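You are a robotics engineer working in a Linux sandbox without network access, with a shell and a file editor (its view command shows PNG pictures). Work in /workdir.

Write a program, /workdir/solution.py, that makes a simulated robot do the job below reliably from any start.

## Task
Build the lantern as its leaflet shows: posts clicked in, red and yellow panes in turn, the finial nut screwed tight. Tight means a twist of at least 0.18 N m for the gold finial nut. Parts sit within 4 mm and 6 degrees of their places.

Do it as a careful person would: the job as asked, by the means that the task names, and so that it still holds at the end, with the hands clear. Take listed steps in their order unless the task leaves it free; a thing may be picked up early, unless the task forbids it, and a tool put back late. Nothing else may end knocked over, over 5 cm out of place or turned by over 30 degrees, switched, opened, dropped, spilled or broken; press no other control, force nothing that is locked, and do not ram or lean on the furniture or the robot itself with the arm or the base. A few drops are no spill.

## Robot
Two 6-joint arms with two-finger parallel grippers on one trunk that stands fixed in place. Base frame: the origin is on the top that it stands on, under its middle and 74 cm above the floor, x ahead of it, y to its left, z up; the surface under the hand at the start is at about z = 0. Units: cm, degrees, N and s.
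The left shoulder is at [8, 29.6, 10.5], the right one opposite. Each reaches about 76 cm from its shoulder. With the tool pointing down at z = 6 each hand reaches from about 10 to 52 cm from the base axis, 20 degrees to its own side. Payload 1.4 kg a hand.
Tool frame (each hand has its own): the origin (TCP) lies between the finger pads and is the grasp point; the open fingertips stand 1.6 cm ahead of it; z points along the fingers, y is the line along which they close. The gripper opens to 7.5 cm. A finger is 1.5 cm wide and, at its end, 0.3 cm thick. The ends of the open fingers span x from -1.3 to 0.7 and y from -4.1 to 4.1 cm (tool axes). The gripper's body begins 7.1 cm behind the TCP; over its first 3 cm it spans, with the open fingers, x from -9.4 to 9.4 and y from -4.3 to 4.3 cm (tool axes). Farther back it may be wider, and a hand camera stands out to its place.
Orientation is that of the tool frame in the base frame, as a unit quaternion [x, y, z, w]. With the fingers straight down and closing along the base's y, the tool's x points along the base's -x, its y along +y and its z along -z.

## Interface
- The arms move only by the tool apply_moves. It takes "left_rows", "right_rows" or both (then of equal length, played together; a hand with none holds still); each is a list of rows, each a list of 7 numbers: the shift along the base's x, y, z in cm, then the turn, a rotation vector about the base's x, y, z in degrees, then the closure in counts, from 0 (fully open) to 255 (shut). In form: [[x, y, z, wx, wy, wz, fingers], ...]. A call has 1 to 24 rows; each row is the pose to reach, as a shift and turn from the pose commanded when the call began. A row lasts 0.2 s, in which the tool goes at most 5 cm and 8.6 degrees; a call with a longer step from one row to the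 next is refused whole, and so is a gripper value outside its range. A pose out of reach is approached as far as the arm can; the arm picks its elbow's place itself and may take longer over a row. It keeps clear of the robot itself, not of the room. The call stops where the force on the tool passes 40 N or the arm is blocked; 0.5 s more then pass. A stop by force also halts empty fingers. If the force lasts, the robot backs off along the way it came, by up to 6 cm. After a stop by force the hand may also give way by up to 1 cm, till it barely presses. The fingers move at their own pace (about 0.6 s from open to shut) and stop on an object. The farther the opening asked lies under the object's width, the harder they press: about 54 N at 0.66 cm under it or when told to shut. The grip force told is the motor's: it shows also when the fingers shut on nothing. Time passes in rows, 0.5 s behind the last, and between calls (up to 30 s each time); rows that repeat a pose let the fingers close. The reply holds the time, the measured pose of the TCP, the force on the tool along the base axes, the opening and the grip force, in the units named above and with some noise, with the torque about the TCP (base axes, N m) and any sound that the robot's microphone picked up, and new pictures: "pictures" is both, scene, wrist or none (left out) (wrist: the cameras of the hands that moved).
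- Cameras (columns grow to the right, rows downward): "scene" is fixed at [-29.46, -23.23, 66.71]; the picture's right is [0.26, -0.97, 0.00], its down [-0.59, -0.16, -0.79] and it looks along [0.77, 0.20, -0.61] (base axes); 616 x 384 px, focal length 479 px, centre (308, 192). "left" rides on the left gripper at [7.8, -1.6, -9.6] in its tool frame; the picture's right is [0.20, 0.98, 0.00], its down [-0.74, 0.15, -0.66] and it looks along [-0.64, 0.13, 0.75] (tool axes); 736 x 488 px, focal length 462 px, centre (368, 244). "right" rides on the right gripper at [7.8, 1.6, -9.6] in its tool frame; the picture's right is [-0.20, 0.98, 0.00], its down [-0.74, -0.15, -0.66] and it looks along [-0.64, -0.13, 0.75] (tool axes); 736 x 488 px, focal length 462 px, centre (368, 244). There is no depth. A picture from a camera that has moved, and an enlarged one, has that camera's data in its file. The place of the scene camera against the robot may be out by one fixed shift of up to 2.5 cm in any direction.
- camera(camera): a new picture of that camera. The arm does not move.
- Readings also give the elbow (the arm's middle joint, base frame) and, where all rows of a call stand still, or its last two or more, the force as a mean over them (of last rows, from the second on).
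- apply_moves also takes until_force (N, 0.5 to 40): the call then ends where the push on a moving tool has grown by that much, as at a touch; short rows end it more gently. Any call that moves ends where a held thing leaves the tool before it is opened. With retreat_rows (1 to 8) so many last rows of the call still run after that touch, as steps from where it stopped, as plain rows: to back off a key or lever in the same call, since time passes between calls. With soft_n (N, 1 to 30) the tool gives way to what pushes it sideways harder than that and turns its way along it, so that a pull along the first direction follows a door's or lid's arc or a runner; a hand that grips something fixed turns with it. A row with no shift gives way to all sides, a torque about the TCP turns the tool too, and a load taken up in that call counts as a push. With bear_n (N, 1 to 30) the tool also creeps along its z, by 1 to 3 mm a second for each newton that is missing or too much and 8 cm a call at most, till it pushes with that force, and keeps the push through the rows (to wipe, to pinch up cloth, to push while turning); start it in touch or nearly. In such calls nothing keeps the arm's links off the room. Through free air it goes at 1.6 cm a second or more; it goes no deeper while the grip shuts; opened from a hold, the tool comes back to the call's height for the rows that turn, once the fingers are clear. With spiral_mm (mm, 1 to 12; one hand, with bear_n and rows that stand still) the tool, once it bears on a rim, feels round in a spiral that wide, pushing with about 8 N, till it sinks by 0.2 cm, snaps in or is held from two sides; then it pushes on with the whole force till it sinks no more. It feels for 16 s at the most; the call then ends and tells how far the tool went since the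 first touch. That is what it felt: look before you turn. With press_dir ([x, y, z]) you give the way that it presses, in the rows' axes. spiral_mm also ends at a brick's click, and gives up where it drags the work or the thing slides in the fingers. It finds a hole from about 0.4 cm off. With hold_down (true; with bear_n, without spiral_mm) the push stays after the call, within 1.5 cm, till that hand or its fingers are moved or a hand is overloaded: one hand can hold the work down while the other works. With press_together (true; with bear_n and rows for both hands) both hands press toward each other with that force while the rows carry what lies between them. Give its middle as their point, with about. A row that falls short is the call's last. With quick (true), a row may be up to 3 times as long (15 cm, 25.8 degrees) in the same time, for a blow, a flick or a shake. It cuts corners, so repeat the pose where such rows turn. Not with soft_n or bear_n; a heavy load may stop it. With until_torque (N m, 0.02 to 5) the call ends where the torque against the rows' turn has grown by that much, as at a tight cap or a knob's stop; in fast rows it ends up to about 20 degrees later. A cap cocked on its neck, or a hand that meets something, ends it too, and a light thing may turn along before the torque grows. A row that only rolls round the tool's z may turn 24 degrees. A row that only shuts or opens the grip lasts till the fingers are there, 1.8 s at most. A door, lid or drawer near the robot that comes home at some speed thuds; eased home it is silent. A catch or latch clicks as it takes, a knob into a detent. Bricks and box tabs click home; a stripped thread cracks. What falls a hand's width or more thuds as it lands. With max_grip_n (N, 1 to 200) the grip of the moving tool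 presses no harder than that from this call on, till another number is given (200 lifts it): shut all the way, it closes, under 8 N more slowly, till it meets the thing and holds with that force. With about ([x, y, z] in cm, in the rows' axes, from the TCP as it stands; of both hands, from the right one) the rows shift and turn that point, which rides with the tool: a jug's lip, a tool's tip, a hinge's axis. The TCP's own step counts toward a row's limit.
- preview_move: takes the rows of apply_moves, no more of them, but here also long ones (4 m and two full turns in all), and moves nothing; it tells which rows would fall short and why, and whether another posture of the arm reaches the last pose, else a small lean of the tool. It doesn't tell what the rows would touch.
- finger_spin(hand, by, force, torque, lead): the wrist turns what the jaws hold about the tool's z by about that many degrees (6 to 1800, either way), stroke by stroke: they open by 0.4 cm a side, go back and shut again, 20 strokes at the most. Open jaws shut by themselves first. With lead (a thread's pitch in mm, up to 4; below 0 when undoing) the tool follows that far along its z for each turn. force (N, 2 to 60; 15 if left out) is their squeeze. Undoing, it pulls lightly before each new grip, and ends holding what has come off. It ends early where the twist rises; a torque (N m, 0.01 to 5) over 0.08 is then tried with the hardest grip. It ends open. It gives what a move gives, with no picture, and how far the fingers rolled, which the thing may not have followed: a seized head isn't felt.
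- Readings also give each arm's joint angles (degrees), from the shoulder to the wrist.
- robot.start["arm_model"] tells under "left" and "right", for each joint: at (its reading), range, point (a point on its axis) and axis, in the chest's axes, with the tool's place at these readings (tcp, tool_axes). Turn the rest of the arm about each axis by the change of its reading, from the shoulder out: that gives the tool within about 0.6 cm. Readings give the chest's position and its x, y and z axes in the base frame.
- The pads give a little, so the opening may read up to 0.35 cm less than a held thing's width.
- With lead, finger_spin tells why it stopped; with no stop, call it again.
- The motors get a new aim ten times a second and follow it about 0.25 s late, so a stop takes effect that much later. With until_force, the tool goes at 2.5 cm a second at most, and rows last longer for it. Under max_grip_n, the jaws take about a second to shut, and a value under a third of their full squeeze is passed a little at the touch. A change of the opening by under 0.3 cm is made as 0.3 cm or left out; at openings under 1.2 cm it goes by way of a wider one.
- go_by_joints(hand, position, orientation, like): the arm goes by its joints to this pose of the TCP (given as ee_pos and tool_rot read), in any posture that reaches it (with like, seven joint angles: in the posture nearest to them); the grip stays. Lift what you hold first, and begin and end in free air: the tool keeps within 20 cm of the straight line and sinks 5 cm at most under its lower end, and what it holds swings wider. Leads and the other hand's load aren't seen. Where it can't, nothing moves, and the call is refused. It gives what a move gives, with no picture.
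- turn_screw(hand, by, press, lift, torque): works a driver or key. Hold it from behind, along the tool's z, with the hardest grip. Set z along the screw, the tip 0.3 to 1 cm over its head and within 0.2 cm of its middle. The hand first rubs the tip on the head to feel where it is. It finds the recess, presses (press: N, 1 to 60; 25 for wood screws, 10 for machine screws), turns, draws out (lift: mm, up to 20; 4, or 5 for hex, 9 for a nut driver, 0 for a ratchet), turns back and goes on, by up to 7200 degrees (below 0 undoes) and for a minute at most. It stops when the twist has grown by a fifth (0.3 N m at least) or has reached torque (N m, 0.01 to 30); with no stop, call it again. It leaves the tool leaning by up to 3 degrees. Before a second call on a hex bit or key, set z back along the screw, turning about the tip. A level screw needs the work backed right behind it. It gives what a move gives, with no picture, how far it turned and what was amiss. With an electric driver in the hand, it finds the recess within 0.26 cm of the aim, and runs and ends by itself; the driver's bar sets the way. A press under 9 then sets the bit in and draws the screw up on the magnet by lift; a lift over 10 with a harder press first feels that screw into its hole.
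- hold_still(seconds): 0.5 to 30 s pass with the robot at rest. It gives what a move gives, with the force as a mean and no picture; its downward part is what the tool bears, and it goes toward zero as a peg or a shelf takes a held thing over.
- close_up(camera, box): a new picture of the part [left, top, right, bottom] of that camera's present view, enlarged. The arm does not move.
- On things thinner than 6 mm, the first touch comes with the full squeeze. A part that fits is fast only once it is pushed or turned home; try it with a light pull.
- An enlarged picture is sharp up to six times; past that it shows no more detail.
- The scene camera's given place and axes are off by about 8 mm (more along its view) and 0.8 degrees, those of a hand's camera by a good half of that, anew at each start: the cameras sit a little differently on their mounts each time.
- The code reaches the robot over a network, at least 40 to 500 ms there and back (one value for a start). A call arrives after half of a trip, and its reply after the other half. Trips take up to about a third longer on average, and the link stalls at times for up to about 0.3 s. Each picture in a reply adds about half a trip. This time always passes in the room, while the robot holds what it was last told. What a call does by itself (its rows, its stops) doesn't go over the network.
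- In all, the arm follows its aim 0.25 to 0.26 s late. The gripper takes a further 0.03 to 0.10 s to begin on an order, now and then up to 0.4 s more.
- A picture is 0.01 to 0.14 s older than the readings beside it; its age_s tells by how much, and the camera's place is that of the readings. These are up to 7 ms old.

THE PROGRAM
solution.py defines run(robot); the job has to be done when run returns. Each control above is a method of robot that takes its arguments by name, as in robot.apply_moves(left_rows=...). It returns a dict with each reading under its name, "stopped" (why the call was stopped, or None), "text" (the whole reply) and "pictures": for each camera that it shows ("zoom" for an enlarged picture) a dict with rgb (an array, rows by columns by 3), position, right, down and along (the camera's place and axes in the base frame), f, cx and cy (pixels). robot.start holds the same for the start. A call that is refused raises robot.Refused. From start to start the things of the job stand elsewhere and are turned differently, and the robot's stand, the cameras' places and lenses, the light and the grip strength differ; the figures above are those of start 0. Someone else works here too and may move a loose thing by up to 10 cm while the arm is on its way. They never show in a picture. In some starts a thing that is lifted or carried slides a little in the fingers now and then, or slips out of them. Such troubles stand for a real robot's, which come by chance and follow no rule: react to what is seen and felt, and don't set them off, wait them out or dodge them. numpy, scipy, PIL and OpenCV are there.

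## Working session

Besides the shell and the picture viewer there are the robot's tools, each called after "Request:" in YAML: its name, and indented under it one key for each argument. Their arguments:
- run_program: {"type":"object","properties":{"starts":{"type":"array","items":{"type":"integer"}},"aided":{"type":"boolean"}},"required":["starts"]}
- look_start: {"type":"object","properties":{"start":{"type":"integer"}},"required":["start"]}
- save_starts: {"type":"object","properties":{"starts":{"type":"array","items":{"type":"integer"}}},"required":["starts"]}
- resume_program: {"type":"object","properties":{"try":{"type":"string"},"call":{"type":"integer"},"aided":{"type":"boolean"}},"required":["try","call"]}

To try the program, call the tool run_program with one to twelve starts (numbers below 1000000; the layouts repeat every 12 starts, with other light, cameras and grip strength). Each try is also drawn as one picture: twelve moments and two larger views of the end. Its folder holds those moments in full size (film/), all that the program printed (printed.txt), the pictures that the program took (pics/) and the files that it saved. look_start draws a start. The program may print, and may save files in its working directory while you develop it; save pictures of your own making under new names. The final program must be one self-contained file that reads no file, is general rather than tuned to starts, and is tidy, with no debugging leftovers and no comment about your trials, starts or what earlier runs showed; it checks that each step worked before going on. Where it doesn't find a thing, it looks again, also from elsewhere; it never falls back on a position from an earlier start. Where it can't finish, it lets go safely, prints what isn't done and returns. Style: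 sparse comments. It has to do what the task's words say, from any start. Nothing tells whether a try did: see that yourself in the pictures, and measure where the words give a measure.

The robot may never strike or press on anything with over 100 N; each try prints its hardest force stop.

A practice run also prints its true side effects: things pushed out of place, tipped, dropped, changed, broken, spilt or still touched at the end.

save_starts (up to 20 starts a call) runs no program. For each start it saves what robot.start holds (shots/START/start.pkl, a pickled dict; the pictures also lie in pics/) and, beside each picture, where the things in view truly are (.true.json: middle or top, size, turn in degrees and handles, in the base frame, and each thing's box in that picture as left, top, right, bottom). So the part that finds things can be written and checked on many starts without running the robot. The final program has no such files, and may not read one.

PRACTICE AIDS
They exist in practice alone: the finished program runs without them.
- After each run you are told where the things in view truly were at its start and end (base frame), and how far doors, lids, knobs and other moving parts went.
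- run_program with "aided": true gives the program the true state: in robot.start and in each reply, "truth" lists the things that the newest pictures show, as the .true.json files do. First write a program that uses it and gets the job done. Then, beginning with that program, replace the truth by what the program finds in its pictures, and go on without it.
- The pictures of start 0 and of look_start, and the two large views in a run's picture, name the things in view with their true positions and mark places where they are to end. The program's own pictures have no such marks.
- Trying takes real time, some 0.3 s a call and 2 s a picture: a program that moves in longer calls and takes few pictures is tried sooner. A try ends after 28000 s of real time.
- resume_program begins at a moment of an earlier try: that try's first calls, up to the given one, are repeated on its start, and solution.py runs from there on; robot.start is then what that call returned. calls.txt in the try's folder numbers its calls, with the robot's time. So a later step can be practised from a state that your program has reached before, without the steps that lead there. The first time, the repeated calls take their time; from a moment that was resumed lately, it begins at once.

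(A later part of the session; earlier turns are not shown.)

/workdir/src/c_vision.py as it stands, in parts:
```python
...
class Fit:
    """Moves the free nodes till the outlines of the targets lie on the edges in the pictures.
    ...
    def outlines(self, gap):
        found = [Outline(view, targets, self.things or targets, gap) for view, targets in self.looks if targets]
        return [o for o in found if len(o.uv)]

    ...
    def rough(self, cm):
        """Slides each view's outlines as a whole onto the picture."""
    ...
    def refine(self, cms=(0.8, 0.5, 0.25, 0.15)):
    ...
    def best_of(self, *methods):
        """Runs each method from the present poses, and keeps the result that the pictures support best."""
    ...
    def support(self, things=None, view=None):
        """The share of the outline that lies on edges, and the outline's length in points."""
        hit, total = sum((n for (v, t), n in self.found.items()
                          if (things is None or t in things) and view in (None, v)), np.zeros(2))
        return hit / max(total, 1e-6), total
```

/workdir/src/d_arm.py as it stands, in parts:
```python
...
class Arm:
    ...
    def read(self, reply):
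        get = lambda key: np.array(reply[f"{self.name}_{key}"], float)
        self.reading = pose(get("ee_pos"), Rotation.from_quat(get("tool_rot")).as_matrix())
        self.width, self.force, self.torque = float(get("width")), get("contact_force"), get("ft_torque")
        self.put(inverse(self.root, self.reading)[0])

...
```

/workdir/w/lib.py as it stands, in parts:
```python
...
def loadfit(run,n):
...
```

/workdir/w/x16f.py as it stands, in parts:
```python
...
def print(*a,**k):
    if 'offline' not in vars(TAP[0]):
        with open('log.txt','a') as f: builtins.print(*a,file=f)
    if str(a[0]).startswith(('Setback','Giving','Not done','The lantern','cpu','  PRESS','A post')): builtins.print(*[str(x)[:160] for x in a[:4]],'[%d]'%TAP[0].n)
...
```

```bash
cd /workdir; cat src/c_vision.py; cat w/t79.py | head -20
```

```text
# ------------------------------------------------------------------ vision

def spread(cm, degrees):
    """Information matrix of a pose with these standard deviations."""
    return np.diag(1 / np.r_[np.ones(3) * cm, rad(np.ones(3) * degrees)] ** 2)


class Node:
    """A frame with an estimated pose T in its parent, and perhaps a shape."""

    def __init__(self, kind, T, parent=None):
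        self.kind, self.T, self.parent = kind, np.array(T, float), parent
        self.rest = self.T.copy()

    @property
    def pieces(self):
        return RING[round(self.axis[2])] if self.kind == "ring" else SHAPE.get(self.kind, [])

    def world(self):
        return self.T if self.parent is None else self.parent.world() @ self.T

    def chain(self):
        return [self] + (self.parent.chain() if self.parent else [])

    def attach(self, parent):
        T = self.world()
        self.parent, self.T = parent, T if parent is None else inv(parent.world()) @ T

    @property
    def place(self):
        return self.world()[:3, 3]

    @property
    def axis(self):
        return self.world()[:3, 2]


def tone(rgb):
    """Brightness, redness and yellowness on a log scale, where a colour cast is only an offset."""
    v = np.log(np.asarray(rgb, np.float32) + 12)
    return v @ np.array([(0.2, 1, 0), (0.2, -1, 0.7), (0.2, 0, -0.7)], np.float32)


def camera_pose(picture):
    axes = np.array([picture["right"], picture["down"], picture["along"]], float).T
    return pose(picture["position"], Rotation.from_matrix(axes).as_matrix())


class View:
    """A picture and the node of the camera that took it."""

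    def __init__(self, picture, camera):
        self.camera, self.f = camera, picture["f"]
        self.centre = np.array([picture["cx"], picture["cy"]]) - 0.5
        self.rgb = cv2.GaussianBlur(np.asarray(picture["rgb"], np.float32), (0, 0), 0.7)
        self.size = np.array(self.rgb.shape[1::-1])
        self.open = np.ones(self.rgb.shape[:2], np.uint8)

    def project(self, X):
        C = apply(inv(self.camera.world()), X)
        return self.centre + self.f * C[..., :2] / np.maximum(C[..., 2:], 0.1), C

    def rays(self, uv):
        d = np.concatenate([(uv - self.centre) / self.f, np.ones(np.shape(uv)[:-1] + (1,))], -1)
        return unit(d @ self.camera.world()[:3, :3].T)

    def inside(self, uv, margin=3):
        return ((uv > margin) & (uv < self.size - 1 - margin)).all(-1)

    def shows(self, uv, C):
        return self.inside(uv) & (C[..., 2] > 3) & (sample(self.open, uv) > 0.5)


def sample(image, uv):
    uv = np.asarray(uv, np.float32)
    if not uv.size:
        return np.zeros(uv.shape[:-1] + image.shape[2:], np.float32)
    flat = np.clip(uv.reshape(len(uv), -1, 2), -9, 9999)
    return cv2.remap(image, flat, None, cv2.INTER_LINEAR, borderMode=cv2.BORDER_REPLICATE).reshape(uv.shape[:-1] + image.shape[2:])


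def cast(eye, rays, things):
    """For each ray the distance, material and index of the first thing it meets."""
    far = np.where(rays[:, 2] < -0.01, -eye[2] / np.minimum(rays[:, 2], -0.01) + 1.5, 1e3)
    material, who = np.full(len(rays), MATERIAL["table"]), np.full(len(rays), -1)
    for k, thing in enumerate(things):
        T = thing.world()
        o, d = (eye - T[:3, 3]) @ T[:3, :3], rays @ T[:3, :3]
        for piece in thing.pieces:
            to = piece.centre - o
            along = d @ to
            near = np.flatnonzero((to @ to - along ** 2 < piece.radius ** 2) & (along > -piece.radius))
            if not len(near):
                continue
            slope = d[near] @ piece.planes[:, :3].T
            t = -(piece.planes[:, :3] @ o + piece.planes[:, 3]) / np.where(np.abs(slope) < 1e-9, 1e-9, slope)
            enter, leave = np.where(slope < 0, t, -1e9).max(1), np.where(slope >= 0, t, 1e9).min(1)
            met = (enter < leave) & (enter > 0.5)
            enter = enter - 0.5 * piece.mark
            met &= enter < far[near]
            i = near[met]
            far[i], material[i], who[i] = enter[met], piece.material, k
    return far, material, who


class Outline:
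    """Points along the visible outlines of some things in a view, with the contrast expected at each."""

    def __init__(self, view, targets, things, gap=5.0):
        self.view, self.targets = view, targets
        eye = view.camera.place
        rows = []
        for k, thing in enumerate(targets):
            T = thing.world()
            o = (eye - T[:3, 3]) @ T[:3, :3]
            for piece in thing.pieces:
                if piece.quiet:
                    continue
                A, B = piece.points[piece.ends[:, 0]], piece.points[piece.ends[:, 1]]
                rim = np.flatnonzero(((o - A) * piece.n1).sum(1) * ((o - A) * piece.n2).sum(1) < 0)
                A, B = A[rim], B[rim]
                sight = (A + B) / 2 - o
                out = np.cross(B - A, sight)
                length = norm(out, axis=1) / (sight ** 2).sum(1) * view.f
                out = unit(out) * np.sign((out * (piece.n1 + piece.n2)[rim]).sum(1))[:, None]
                count = np.where(length < 1.5, 0, np.clip(np.round(length / gap), 1, 150)).astype(int)
                e = np.repeat(np.arange(len(rim)), count)
                s = (np.arange(len(e)) - np.repeat(np.cumsum(count) - count, count) + 0.5) / count[e]
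                rows.append(np.c_[A[e] + s[:, None] * (B - A)[e], out[e] @ T[:3, :3].T, np.full(len(e), k),
                                  np.full(len(e), piece.material), np.minimum(length[e] / count[e] / gap, 1)])
        rows = np.concatenate(rows)
        self.local, self.who = rows[:, :3], rows[:, 6].astype(int)
        uv, C = view.project(self.points())
        n = unit((rows[:, 3:6] @ view.camera.world()[:3, :3])[:, :2])
        ok = np.flatnonzero(view.shows(uv, C))
        depth, own = norm(C[ok], axis=1), rows[ok, 7].astype(int)
        step = max(1.5, view.f / 600)
        far, material, _ = cast(eye, view.rays(np.concatenate([uv[ok] + s * step * n[ok] for s in (-0.7, 1, 2.5)])), things)
        far, material = far.reshape(3, -1), material.reshape(3, -1)
        contrast = TONE[own] - TONE[material[1]]
        seen = (material[0] == own) & (far[0] > depth - 6) & (far[1] > depth - 0.6) & (material[2] == material[1])
        seen &= (material[1] != MATERIAL["unknown"]) & (norm(contrast, axis=1) > 0.08)
        ok = ok[seen]
        self.local, self.who, self.normal, self.weight = self.local[ok], self.who[ok], n[ok], rows[ok, 8]
        self.contrast = contrast[seen]
        self.uv, self.depth = uv[ok], C[ok, 2]

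    def points(self):
        T = np.array([t.world() for t in self.targets])[self.who]
        return np.einsum("nij,nj->ni", T[:, :3, :3], self.local) + T[:, :3, 3]

    def strength(self, step):
        """How well a step in tone, from outside to inside, matches the expected one: 0 to 1."""
        size = norm(self.contrast, axis=1)[:, None]
        along = np.einsum("nkc,nc->nk", step, self.contrast) / size
        return np.clip(along / (0.45 * size), 0, 1) * np.clip(along / (norm(step, axis=2) + 1e-6), 0, 1) ** 2, along

    def search(self, reach, keep=3):
        """Offsets along the normal of the best few edges near each point, and their strengths."""
        s = np.arange(-reach - 5, reach + 6)
        tangent = self.normal[:, ::-1] * (1, -1)
        at = self.uv[:, None] + s[:, None] * self.normal[:, None]
        rgb = sum(sample(self.view.rgb, at + t * tangent[:, None]) for t in (-1.2, 0, 1.2)) / 3
        shade = tone(rgb)
        value, along = self.strength(shade[:, :-4] - shade[:, 4:])
        peak = np.zeros_like(value)
        peak[:, 1:-1] = (along[:, 1:-1] >= along[:, :-2]) & (along[:, 1:-1] > along[:, 2:])
        value = (value + 0.02 * np.clip(along, 0, 2)) * peak * self.view.inside(at[:, 2:-2], 1)
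        value[:, :3] = value[:, -3:] = 0
        best = np.argsort(-value, 1)[:, :keep]
        value = np.take_along_axis(value, best, 1)
        row = np.arange(len(best))[:, None, None]
        window = rgb[row, np.clip(best[..., None] + 2 + np.arange(-3, 4), 0, len(s) - 1)]
        jump = window[:, :, :2].mean(2) - window[:, :, -2:].mean(2)
        rise = np.einsum("nkwc,nkc->nkw", window[:, :, :-1] - window[:, :, 1:], jump)
        rise = np.clip(rise - 0.3 * rise.max(2, keepdims=True), 0, None) + 1e-6
        return s[best + 2] + rise @ (np.arange(6) - 2.5) / rise.sum(2), np.where(value > 0.15, value, 0)

    def best_shift(self, reach, pick=None):
        """The shift of the picture, up to reach pixels, that fits the outline best."""
        k = max(1, int(reach / 14))
        small = cv2.GaussianBlur(tone(self.view.rgb), (0, 0), 0.9 * k)
        s = np.arange(-reach, reach + 1, 1.5 * k)
        shifts = np.stack(np.meshgrid(s, s), -1).reshape(-1, 2)
        at, n = self.uv[:, None] + shifts, 1.8 * k * self.normal[:, None]
        value = self.strength(sample(small, at - n) - sample(small, at + n))[0]
        score = self.weight @ np.where(self.view.inside(at), value, 0.25) / self.weight.sum()
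        i = np.argmax(score - 0.06 * (shifts ** 2).sum(1) / reach ** 2)
        return shifts[i], score[i]


def twist_of(T):
    return np.r_[T[:3, 3], logm(T[:3, :3])]


class Fit:
    """Moves the free nodes till the outlines of the targets lie on the edges in the pictures.

    looks: (view, targets) pairs. free: for each node its expected pose and the information on it.
    things: all that may hide the targets or lie behind them.
    """

    def __init__(self, looks, free, things=None):
        self.looks, self.free, self.things = looks, free, things
        self.nodes = list(free)

    def outlines(self, gap):
        found = [Outline(view, targets, self.things or targets, gap) for view, targets in self.looks if targets]
        return [o for o in found if len(o.uv)]

    def slopes(self, o, normal):
        """Pixel positions, and how their offsets along the normal change with each free node."""
        X = o.points()
        uv, C = o.view.project(X)
        g = np.c_[normal, -(normal * C[:, :2]).sum(1) / C[:, 2]] * (o.view.f / C[:, 2:]) @ o.view.camera.world()[:3, :3].T
        J = np.zeros((len(X), len(self.nodes), 6))
        cameras = o.view.camera.chain()
        for i, node in enumerate(self.nodes):
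            sign = np.array([node in t.chain() for t in o.targets], float)[o.who] - (node in cameras)
            if sign.any():
                T = node.world()
                J[:, i] = sign[:, None] * np.c_[g @ T[:3, :3], np.cross(X - T[:3, 3], g) @ T[:3, :3]]
        return uv, J.reshape(len(X), -1)

    def step(self, terms):
        n = 6 * len(self.nodes)
        H, b = np.zeros((n, n)), np.zeros(n)
        for i, node in enumerate(self.nodes):
            T0, info = self.free[node]
            s = slice(6 * i, 6 * i + 6)
            D = inv(T0) @ node.T
            A = np.eye(6)
            A[:3, :3] = D[:3, :3]
            A[3:, 3:] = expm(logm(D[:3, :3]) / 2)
            H[s, s], b[s] = A.T @ info @ A, -A.T @ info @ twist_of(D)
        for J, miss, w in terms:
            H += J.T @ (J * w[:, None])
            b += J.T @ (w * miss)
        for node, d in zip(self.nodes, np.linalg.solve(H, b).reshape(-1, 6)):
            node.T = node.T @ pose(d[:3], expm(d[3:]))

    def share(self, o):
        """Weights such that a long outline does not count as endless evidence."""
        total = np.bincount(o.who, o.weight, len(o.targets))
        most = np.array([120 if t.kind == "base" else 40 for t in o.targets])
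        return o.weight * np.minimum(1, most / np.maximum(total, 1))[o.who]

    def rough(self, cm):
        """Slides each view's outlines as a whole onto the picture."""
        jobs = [(o, o.uv + o.best_shift(np.clip(cm * o.view.f / np.median(o.depth), 8, 200))[0])
                for o in self.outlines(10.0)]
        for _ in range(3):
            terms = []
            for o, goal in jobs:
                for axis in np.eye(2):
                    uv, J = self.slopes(o, np.tile(axis, (len(goal), 1)))
                    terms.append((J, (goal - uv) @ axis, self.share(o) / (o.view.f / 15) ** 2))
            self.step(terms)
        return self

    def refine(self, cms=(0.8, 0.5, 0.25, 0.15)):
        for cm in cms:
            jobs = []
            for o in self.outlines(7.0 if cm > 0.3 else 5.0):
                scale = o.view.f / o.depth
                reach = int(np.clip(cm * np.median(scale), 4, 60))
                offset, value = o.search(reach)
                jobs.append((o, offset + (o.uv * o.normal).sum(1)[:, None], value, reach, np.hypot(0.5, 0.02 * scale)))
            for shrink in (0.6, 0.4, 0.3, 0.2):
                terms = []
                for o, goal, value, reach, noise in jobs:
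                    uv, J = self.slopes(o, o.normal)
                    miss = goal - (uv * o.normal).sum(1)[:, None]
                    width = np.maximum(shrink * reach, 1.5 * noise)[:, None]
                    like = value / (1 + (miss / width) ** 2) ** 2
                    k = np.argmax(like, 1)[:, None]
                    miss, like = np.take_along_axis(miss, k, 1)[:, 0], np.take_along_axis(like, k, 1)[:, 0]
                    terms.append((J, miss, self.share(o) * like * (1.5 / width[:, 0]) ** 2))
                self.step(terms)
        self.found = {}
        for o, goal, value, reach, noise in jobs:
            miss = goal - (o.view.project(o.points())[0] * o.normal).sum(1)[:, None]
            hit = ((np.abs(miss) < 2.5 * noise[:, None]) & (value > 0.25)).any(1)
            weight = o.weight * np.minimum(norm(o.contrast, axis=1) / 0.3, 1)
            for k, thing in enumerate(o.targets):
                self.found[o.view, thing] = np.array([weight[(o.who == k) & hit].sum(), weight[o.who == k].sum()])
        self.jobs = jobs
        return self

    def best_of(self, *methods):
        """Runs each method from the present poses, and keeps the result that the pictures support best."""
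        start, tried = [node.T for node in self.nodes], []
        for method in methods:
            for node, T in zip(self.nodes, start):
                node.T = T
            method()
            share, length = self.support()
            tried.append((share * length / (length + 8), [node.T for node in self.nodes], self.found, self.jobs))
        _, poses, self.found, self.jobs = max(tried, key=lambda trial: trial[0])
        for node, T in zip(self.nodes, poses):
            node.T = T

    def support(self, things=None, view=None):
        """The share of the outline that lies on edges, and the outline's length in points."""
        hit, total = sum((n for (v, t), n in self.found.items()
                          if (things is None or t in things) and view in (None, v)), np.zeros(2))
        return hit / max(total, 1e-6), total
import sys
sys.path.insert(0,'w')
exec(open('w/lib.py').read())
run=sys.argv[1];tiles=[]
for n in map(int,sys.argv[2:]):
    fit,_=loadfit(run,n);fit.refine([0.5,0.25,0.15])
    v=fit.looks[0][0];base=[t for t in fit.looks[0][1] if t.kind=='base'][0];held=[t for t in fit.looks[0][1] if t.parent is not None and t.parent.kind=='palm'][0]
    print(n,'in hand',held.T[:3,3].round(2),held.T[:3,:3].round(3).tolist())
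    print('  camera',v.node.T[:3,3].round(2) if hasattr(v,'node') else vars(v).keys())
    f=np.array([(-2.53,.195,0),(2.53,.195,0),(2.53,.195,9.1),(-2.53,.195,9.1)])
    b=v.project(apply(held.world(),f))[0];b2=v.project(apply(held.world(),f*(1,-1,1)))[0];c=b.mean(0).astype(int);k=4
    c=np.clip(c,(75,120),(660,360))
    im=cv2.resize(np.uint8(255*(np.clip(v.rgb[c[1]-120:c[1]+120,c[0]-75:c[0]+75],0,255)/255)**.6),None,fx=k,fy=k,interpolation=cv2.INTER_CUBIC)
    for P,col in((b,(0,255,255)),(b2,(0,255,0))): cv2.polylines(im,[np.round(((P-c+(75,120))+.5)*k-.5).astype(np.int32)],True,col,1)
    tiles.append(im)
Image.fromarray(np.hstack(tiles)).save('/tmp/m.png')
```

```bash
cd /workdir; cat > w/t88.py <<'E'
import sys
sys.path.insert(0,'w')
exec(open('w/lib.py').read())
run=sys.argv[1];tiles=[]
for n in map(int,sys.argv[2:]):
    fit,_=loadfit(run,n);views=[v for v,_ in fit.looks]
    fam=[t for t in fit.looks[0][1] if not(t.parent is not None and t.parent.kind=='palm')]
    pre=[o.uv for o in fit.outlines(5.0)]
    coarse=Fit([(v,fam) for v in views[:2]],fit.free,fit.things)
    fit.best_of(lambda: fit.refine([1.2,0.8,0.5,0.25,0.15]),lambda: coarse.rough(1.8) and fit.refine())
    print(n,[np.round(fit.support(fam,v),2) for v in views],[(t.kind,np.round(fit.support([t],views[1]),2)) for t in fam if fit.support([t],views[1])[1]>0])
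    for o in fit.outlines(5.0)[:2]:
        im=np.uint8(255*(np.clip(o.view.rgb,0,255)/255)**.7).copy()
        for p in o.uv: cv2.circle(im,tuple(np.round(p).astype(int)),1,(0,255,0),-1)
        tiles.append(cv2.resize(im,(736,488)))
Image.fromarray(np.vstack([np.hstack(tiles[i:i+2]) for i in range(0,len(tiles),2)])).save('/tmp/m.png')
E
python3 w/t88.py runs/058_start358 771 798
```

```text
771 [array([  0.87, 164.02]), array([ 0.37, 49.28])] [('base', array([1.  , 4.47])), ('roof', array([ 0.3 , 44.81]))]
798 [array([  0.85, 164.64]), array([  0.34, 121.01])] [('base', array([0.55, 6.98])), ('red', array([1.  , 0.99])), ('post', array([0.83, 8.2 ])), ('roof', array([  0.28, 104.84]))]
```

View /tmp/m.png

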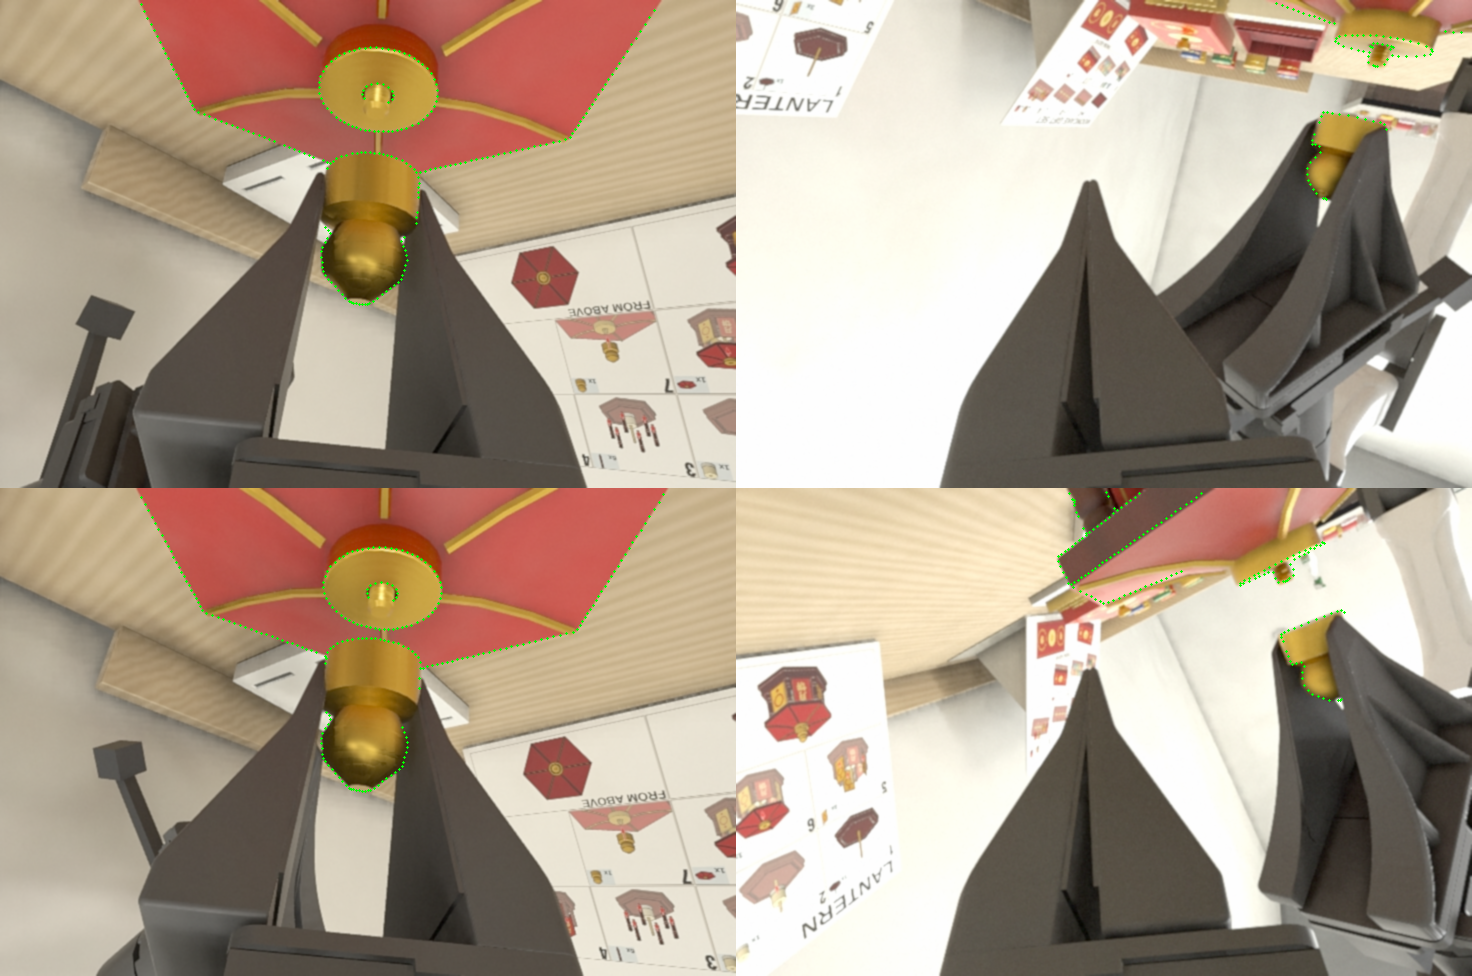

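```bash
cd /workdir; cat src/a_kin.py src/h_run.py; cat src/e_find.py
```

```text
from collections import Counter, namedtuple
from itertools import product

import numpy as np
import cv2
from scipy.ndimage import map_coordinates
from scipy.optimize import least_squares
from scipy.sparse.csgraph import dijkstra
from scipy.spatial import ConvexHull
from scipy.spatial.distance import cdist
from scipy.spatial.transform import Rotation

HANDS = ("left", "right")
UP = np.array([0., 0., 1.])
DOWN = np.diag([-1., 1., -1.])
rad, deg, norm = np.radians, np.degrees, np.linalg.norm


class Trouble(Exception):
    """A step did not work."""


# ---------------------------------------------------------------- geometry

def turn(axis, a):
    a = np.asarray(a, float)
    R = np.zeros(a.shape + (3, 3))
    i, j = (axis + 1) % 3, (axis + 2) % 3
    R[..., axis, axis] = 1
    R[..., i, i] = R[..., j, j] = np.cos(a)
    R[..., j, i] = np.sin(a)
    R[..., i, j] = -np.sin(a)
    return R


def ry(d):
    return turn(1, rad(d))


def rz(d):
    return turn(2, rad(d))


def pose(p=(0, 0, 0), R=np.eye(3)):
    p = np.asarray(p, float)
    T = np.zeros(np.broadcast_shapes(p.shape[:-1], R.shape[:-2]) + (4, 4))
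    T[..., :3, :3], T[..., :3, 3], T[..., 3, 3] = R, p, 1
    return T


def inv(T):
    Rt = np.swapaxes(T[..., :3, :3], -1, -2)
    return pose(-(Rt @ T[..., :3, 3:])[..., 0], Rt)


def apply(T, P):
    return np.asarray(P, float) @ np.swapaxes(T[..., :3, :3], -1, -2) + (T[..., None, :3, 3] if T.ndim > 2 else T[:3, 3])


def expm(w):
    return Rotation.from_rotvec(w).as_matrix()


def logm(R):
    return Rotation.from_matrix(R).as_rotvec()


def unit(v):
    v = np.asarray(v, float)
    return v / np.maximum(norm(v, axis=-1, keepdims=True), 1e-9)


def shifted(T, d):
    return pose(T[..., :3, 3] + np.asarray(d, float), T[..., :3, :3])


def orbit(T, centre, degrees):
    """The pose turned about an upright axis."""
    return pose(centre, rz(degrees)) @ shifted(T, -centre)


def angle(a, b):
    return deg(np.arctan2(norm(np.cross(a, b)), np.dot(a, b)))


def heading(v):
    return deg(np.arctan2(v[..., 1], v[..., 0]))


def apart(A, B):
    return norm(A[:3, 3] - B[:3, 3]), deg(norm(logm(A[:3, :3].T @ B[:3, :3])))


def line(A, B, n):
    s = np.arange(1, n + 1)[:, None] / n
    return pose(A[:3, 3] + s * (B[:3, 3] - A[:3, 3]), expm(s * logm(B[:3, :3] @ A[:3, :3].T)) @ A[:3, :3])


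def pointing(head, lean):
    """Tool axes with level jaws, the fingers leaning from straight down toward the heading."""
    return rz(head) @ ry(-np.asarray(lean, float)) @ DOWN


# -------------------------------------------------------------- kinematics

SHOULDER, UPPER, FORE, BEND, WRIST = 2.0, 26.41, 25.22, rad(13.74), 7.41
WRIST_IN_TOOL = np.array([-4.406, 0, -16.62])
LEVEL = np.array([[0., 0, 1], [0, 1, 0], [-1, 0, 0]])
LOW = rad([-145, -88, 2, -88, -88, -118])
HIGH = rad([145, 118, 175, 88, 88, 118])


def forward(root, q):
    """Tool pose, and the places of shoulder, elbow, pitch joint and wrist."""
    q = np.moveaxis(q, -1, 0)
    fore = q[1] + q[2] - np.pi / 2
    pitch = fore + q[3]
    one = np.ones_like(pitch)
    r = np.cumsum([SHOULDER * one, UPPER * np.sin(q[1]), FORE * np.cos(fore - BEND), WRIST * np.cos(pitch)], 0)
    z = np.cumsum([0 * one, UPPER * np.cos(q[1]), -FORE * np.sin(fore - BEND), -WRIST * np.sin(pitch)], 0)
    joints = np.stack([r * np.cos(q[0]), r * np.sin(q[0]), z], -1) + root
    R = turn(2, q[0]) @ turn(1, pitch) @ turn(2, q[4]) @ turn(0, q[5]) @ LEVEL
    return pose(joints[3] - R @ WRIST_IN_TOOL, R), joints


def inverse(root, T, zero=0):
    """Joint angles, and the room left to the nearest limit in degrees (below 0: out of reach)."""
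    R = T[..., :3, :3]
    W = T[..., :3, 3] + R @ WRIST_IN_TOOL - root
    yaw = np.arctan2(W[..., 1], W[..., 0])
    M = turn(2, -yaw) @ R @ LEVEL.T
    pitch = np.arctan2(-M[..., 2, 0], M[..., 0, 0])
    pitch = np.where(pitch < -np.pi / 2, pitch + 2 * np.pi, pitch)
    reach = np.hypot(W[..., 0], W[..., 1])
    r, z = reach - SHOULDER - WRIST * np.cos(pitch), W[..., 2] + WRIST * np.sin(pitch)
    d = np.hypot(r, z)
    knee = np.arccos(np.clip((d * d - UPPER ** 2 - FORE ** 2) / (2 * UPPER * FORE), -1, 1))
    lift = np.arctan2(r, z) - np.arctan2(FORE * np.sin(knee), UPPER + FORE * np.cos(knee))
    elbow = knee + BEND
    q = np.stack([yaw, lift, elbow, pitch - lift - elbow + np.pi / 2, np.arcsin(np.clip(M[..., 1, 0], -1, 1)),
                  np.arctan2(-M[..., 1, 2], M[..., 1, 1])], -1) - zero
    room = deg(np.minimum(q - LOW, HIGH - q).min(-1))
    return q, np.minimum(room, np.minimum(5 * (UPPER + FORE - 0.3 - d), 3 * (reach - 6)))


def run(robot):
    job = Job(robot)
    try:
        job.build()
    except (Trouble, ValueError, robot.Refused) as trouble:
        print("Giving up:", trouble)
    job.leave()
    left = [seat.kind for seat in job.open_seats()] if job.steps else ["the whole lantern"]
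    print("Not done: " + ", ".join(left) if left else "The lantern is built.")


# --------------------------------------------------------------- searching

TABLE_TONE = np.array([3.03, 0.16, 0.2])
CELL = 0.5
GROUND = np.stack(np.meshgrid(np.arange(-8, 74, CELL), np.arange(-58, 46, CELL), [0.], indexing="ij"), -1)[:, :, 0]
HEAP = np.stack(np.meshgrid(*[np.arange(-17, 17, CELL)] * 2, np.arange(-0.25, 13, CELL), indexing="ij"), -1)
KIN = {"wood": ("wood", "post", "hole"), "white": ("white", "grey", "cream"),
       **dict.fromkeys(("red", "gold", "pane"), ("red", "yellow", "gold"))}
LYING = {"nut": pose((-1.75, 0, 1.36), ry(99)), "ring": pose((-2.2, 0, 2.08), ry(90)), "post": pose((-4.5, 0, 0.675), ry(90)),
         **dict.fromkeys(("red", "yellow"), pose((-4.55, 0, 0.2), ry(90) @ rz(90)))}


def ramp(v, a, b):
    return np.clip((v - a) / (b - a), 0, 1)


class Shot(View):
    """A picture kept for searching, with the arms masked out and its pixels sorted by colour."""

    def __init__(self, picture, arm):
        self.arm, self.q = arm, arm.q
        super().__init__(picture, Node(None, arm.camera.world()))
        for other in arm.room.arms:
            P, r = other.balls(other.q[None])
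            uv, C = self.project(P[0])
            for at, depth, radius in zip(uv, C[:, 2], r + (0.25 if other is arm else 1.5)):
                if depth > radius + 1 and np.abs(at).max() < 5000:
                    cv2.circle(self.open, tuple(at.astype(int).tolist()), int(self.f * radius / depth), 0, -1)
        table, some = TABLE_TONE, tone(self.rgb[::4, ::4][self.open[::4, ::4] > 0])
        for wide in (2, 1.5, 1):
            near = (np.abs(some - table) < wide * np.array([0.15, 0.05, 0.05])).all(1)
            table = np.median(some[near], 0) if near.sum() > 400 else table
        b, r, y = np.moveaxis(tone(self.rgb) - table.astype(np.float32), -1, 0)
        gold = ramp(y, 0.17, 0.33) * ramp(r - y, 0.5, 0.25)
        red = ramp(r, 0.42, 0.62) * (1 - gold)
        wood = ramp(r, 0.06, 0.15) * ramp(r, 0.75, 0.55) * ramp(b, -0.12, -0.25) * ramp(y, 0.25, 0.1)
        white = ramp(b - 1.5 * y - r, 0.14, 0.3) * ramp(b, -0.2, -0.05)
        self.colour = {name: np.round(255 * share).astype(np.uint8)
                       for name, share in dict(gold=gold, red=red, pane=gold + red, wood=wood, white=white).items()}

    def colours(self, name, X):
        """How much the points have this colour, and whether they are in the picture."""
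        uv, C = self.project(X)
        shown = self.shows(uv, C)
        return sample(self.colour[name], uv) / 255 * shown, shown


def spots(xs, ys, zs):
    return np.array([(x, y, z) for x in xs for y in ys for z in np.atleast_1d(zs)], float)


def border(x, y, z):
    return np.r_[spots(np.linspace(-x, x, 5), (-y, y), z), spots((-x, x), np.linspace(-y, y, 5), z)]


def hexagon(r, z):
    corners = lathe([(z, r)], 6)
    return np.concatenate([corners + s * (np.roll(corners, 1, 0) - corners) for s in (0, 1 / 3, 2 / 3)])


def roof_stencil(z):
    return [("red", np.r_[lathe([(z + 1.5, 7.8)], 6) @ rz(6).T, lathe([(z + 1.5, 7.8)], 6) @ rz(-6).T,
                          lathe([(z + 1.5, 6.5), (z + 1.5, 4)], 6) @ rz(30).T], True),
            ("gold", lathe([(z + 3.6, 1.2)], 6), True), ("red", hexagon(10.6, z + 1.5), False)]


def lying_pane(colour):
    return Pattern([(colour, spots((-3.8, -1.5, 1.5, 3.8), (-1.9, 1.9), 0.4), True), (colour, border(5.5, 3.5, 0.4), False)],
                   range(0, 180, 8), [T @ LYING["red"] for T in TWOFOLD])


# A stencil lists points that have, or have not, a colour. It is tried at each heading; a match stands for one of the poses.
Pattern = namedtuple("Pattern", "stencil headings poses")
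AS_IS, TWOFOLD, SIXFOLD, TWELVEFOLD = (list(pose(R=rz(np.arange(n) * 360 / n))) for n in (1, 2, 6, 12))
PATTERNS = {
    "base": Pattern([("wood", np.r_[hexagon(8, DECK), hexagon(4.5, DECK)], True), ("wood", hexagon(11.3, 1.3), False)],
                    range(0, 60, 6), SIXFOLD),
    "roofed": Pattern(roof_stencil(ROOF_SEAT), range(0, 60, 6), SIXFOLD),
    "roof": Pattern(roof_stencil(0), range(0, 60, 6), AS_IS),
    "post rack": Pattern([("white", border(5.2, 8.7, 2), True), ("white", border(7.3, 10.8, 2), False),
                          ("wood", spots((-3.5, 3.5), (-7, 0, 7), (4, 7)), True)], range(0, 180, 5), TWOFOLD),
    "pane rack": Pattern([("white", border(7.3, 8.8, 2), True), ("white", border(9.3, 10.8, 2), False),
                          ("pane", spots((-6, -2.6, 2.6, 6), (-7.5, 0, 7.5), (4, 8)), True)], range(0, 180, 5), TWOFOLD),
    "ring": Pattern([("white", lathe([(4.4, 1.25)], 8), True), ("white", lathe([(4.4, 3.2), (0, 3.6)], 12), False)],
                    [0], [*AS_IS, pose((0, 0, 4.4), ry(180)), *TWELVEFOLD @ LYING["ring"]]),
    "nut": Pattern([("gold", lathe([(1.5, 0.6)], 6), True), ("pane", lathe([(1.5, 3), (1.5, 4)], 12), False),
                    ("white", lathe([(0, 3)], 12), False)], [0], [*AS_IS, *TWELVEFOLD @ LYING["nut"]]),
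    "post": Pattern([("wood", spots(np.linspace(-3.8, 3.8, 7), [0], 0.7), True), ("wood", border(5.6, 1.8, 0.7), False)],
                    range(0, 180, 6), [T @ LYING["post"] for T in TWOFOLD]),
    "red": lying_pane("red"), "yellow": lying_pane("gold")}


def agreement(pattern, mean):
    """How well a stencil matches, given a function that tells the mean share of a colour at some of its points."""
    return np.prod([0.03 + mean(colour, P) if wanted else (1 - mean(colour, P)) ** 2 for colour, P, wanted in pattern.stencil], 0)


def scan(shots, pattern, allowed, n=5):
    """The poses of the best few matches of a stencil on the table."""
    layers, best, yaw = {}, np.zeros(GROUND.shape[:2]), np.zeros(GROUND.shape[:2])
    for colour, z in {(colour, z) for colour, P, _ in pattern.stencil for z in P[:, 2]}:
        value, shown = np.sum([shot.colours(colour, GROUND + (0, 0, z)) for shot in shots], 0)
        layers[colour, z] = np.pad(cv2.GaussianBlur((value / (shown + 0.2)).astype(np.float32), (0, 0), 0.7), 40)
    w, h = best.shape
    for a in pattern.headings:
        def mean(colour, P):
            cells = np.round(P @ rz(a).T / CELL).astype(int) + 40
            return sum(layers[colour, z][i:i + w, j:j + h] for (i, j, _), z in zip(cells, P[:, 2])) / len(P)

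        score = agreement(pattern, mean)
        yaw[score > best] = a
        best = np.maximum(best, score)
    best, found = best * allowed, []
    least = 0.25 * best.max()
    while len(found) < n and best.max() > least:
        at = np.unravel_index(np.argmax(best), best.shape)
        found.append(pose(GROUND[at], rz(yaw[at])))
        best[norm(GROUND - GROUND[at], axis=2) < 3] = 0
    return found


def unexplained(shots, colour, X, things):
    """How much the points in space have this colour, in the shots where no known thing hides them or has it too."""
    total, kin = np.zeros((2, *X.shape[:-1])), [MATERIAL[name] for name in KIN[colour]]
    for shot in shots:
        sight = (X - shot.camera.place).reshape(-1, 3)
        far, material, _ = cast(shot.camera.place, unit(sight), things)
        total += np.array(shot.colours(colour, X)) * ((far > norm(sight, axis=1)) & ~np.isin(material, kin)).reshape(X.shape[:-1])
    return total[0] / (total[1] + 0.5) * (X[..., 2] > 0)


def scan_heap(shots, pattern, near, things, random, n=5):
    """Like scan, for a part that lies on something or leans against it near a place."""
    X = HEAP + near * (1, 1, 0)
    volumes = {colour: unexplained(shots, colour, X, things) for colour, _, _ in pattern.stencil}

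    def rate(T):
        def mean(colour, P):
            return map_coordinates(volumes[colour], np.moveaxis((apply(T, P) - X[0, 0, 0]) / CELL, -1, 0), order=1).mean(-1)

        return agreement(pattern, mean)

    def moved(T, cm, tries):
        twist = random.normal(0, cm / 4 * (len(pattern.headings) > 1), (len(T) * tries, 3))
        return T[:, None] @ pose(random.normal(0, cm, (len(T), tries, 3)), expm(twist).reshape(-1, tries, 3, 3))

    colour, P, _ = pattern.stencil[0]
    weight = volumes[colour].ravel() ** 4 + 1e-9
    seeds = X.reshape(-1, 3)[random.choice(len(weight), 20000, p=weight / weight.sum())]
    R = expm(random.normal(0, 3 * (len(pattern.headings) > 1), seeds.shape))
    T = pose(seeds - R @ P.mean(0), R)
    T = T[np.argsort(-rate(T))[:150]]
    for cm in np.geomspace(0.8, 0.15, 14):
        T = np.concatenate([T[:, None], moved(T, cm, 25)], 1)
        T = T[np.arange(len(T)), rate(T).argmax(1)]
    T, found = T[np.argsort(-rate(T))], []
    while len(found) < n and len(T):
        found.append(T[0])
        T = T[cdist(apply(T, P).reshape(-1, 3), apply(T[0], P)).min(1).reshape(len(T), -1).max(1) > 1.3]
    return found


def resting(node, cm, degrees):
    """The expected pose of a thing that can shift and turn on the table."""
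    A = np.kron(np.eye(2), node.T[:3, :3])
    return node.T.copy(), A.T @ spread([cm, cm, 0.03], [0.1, 0.1, degrees]) @ A
```

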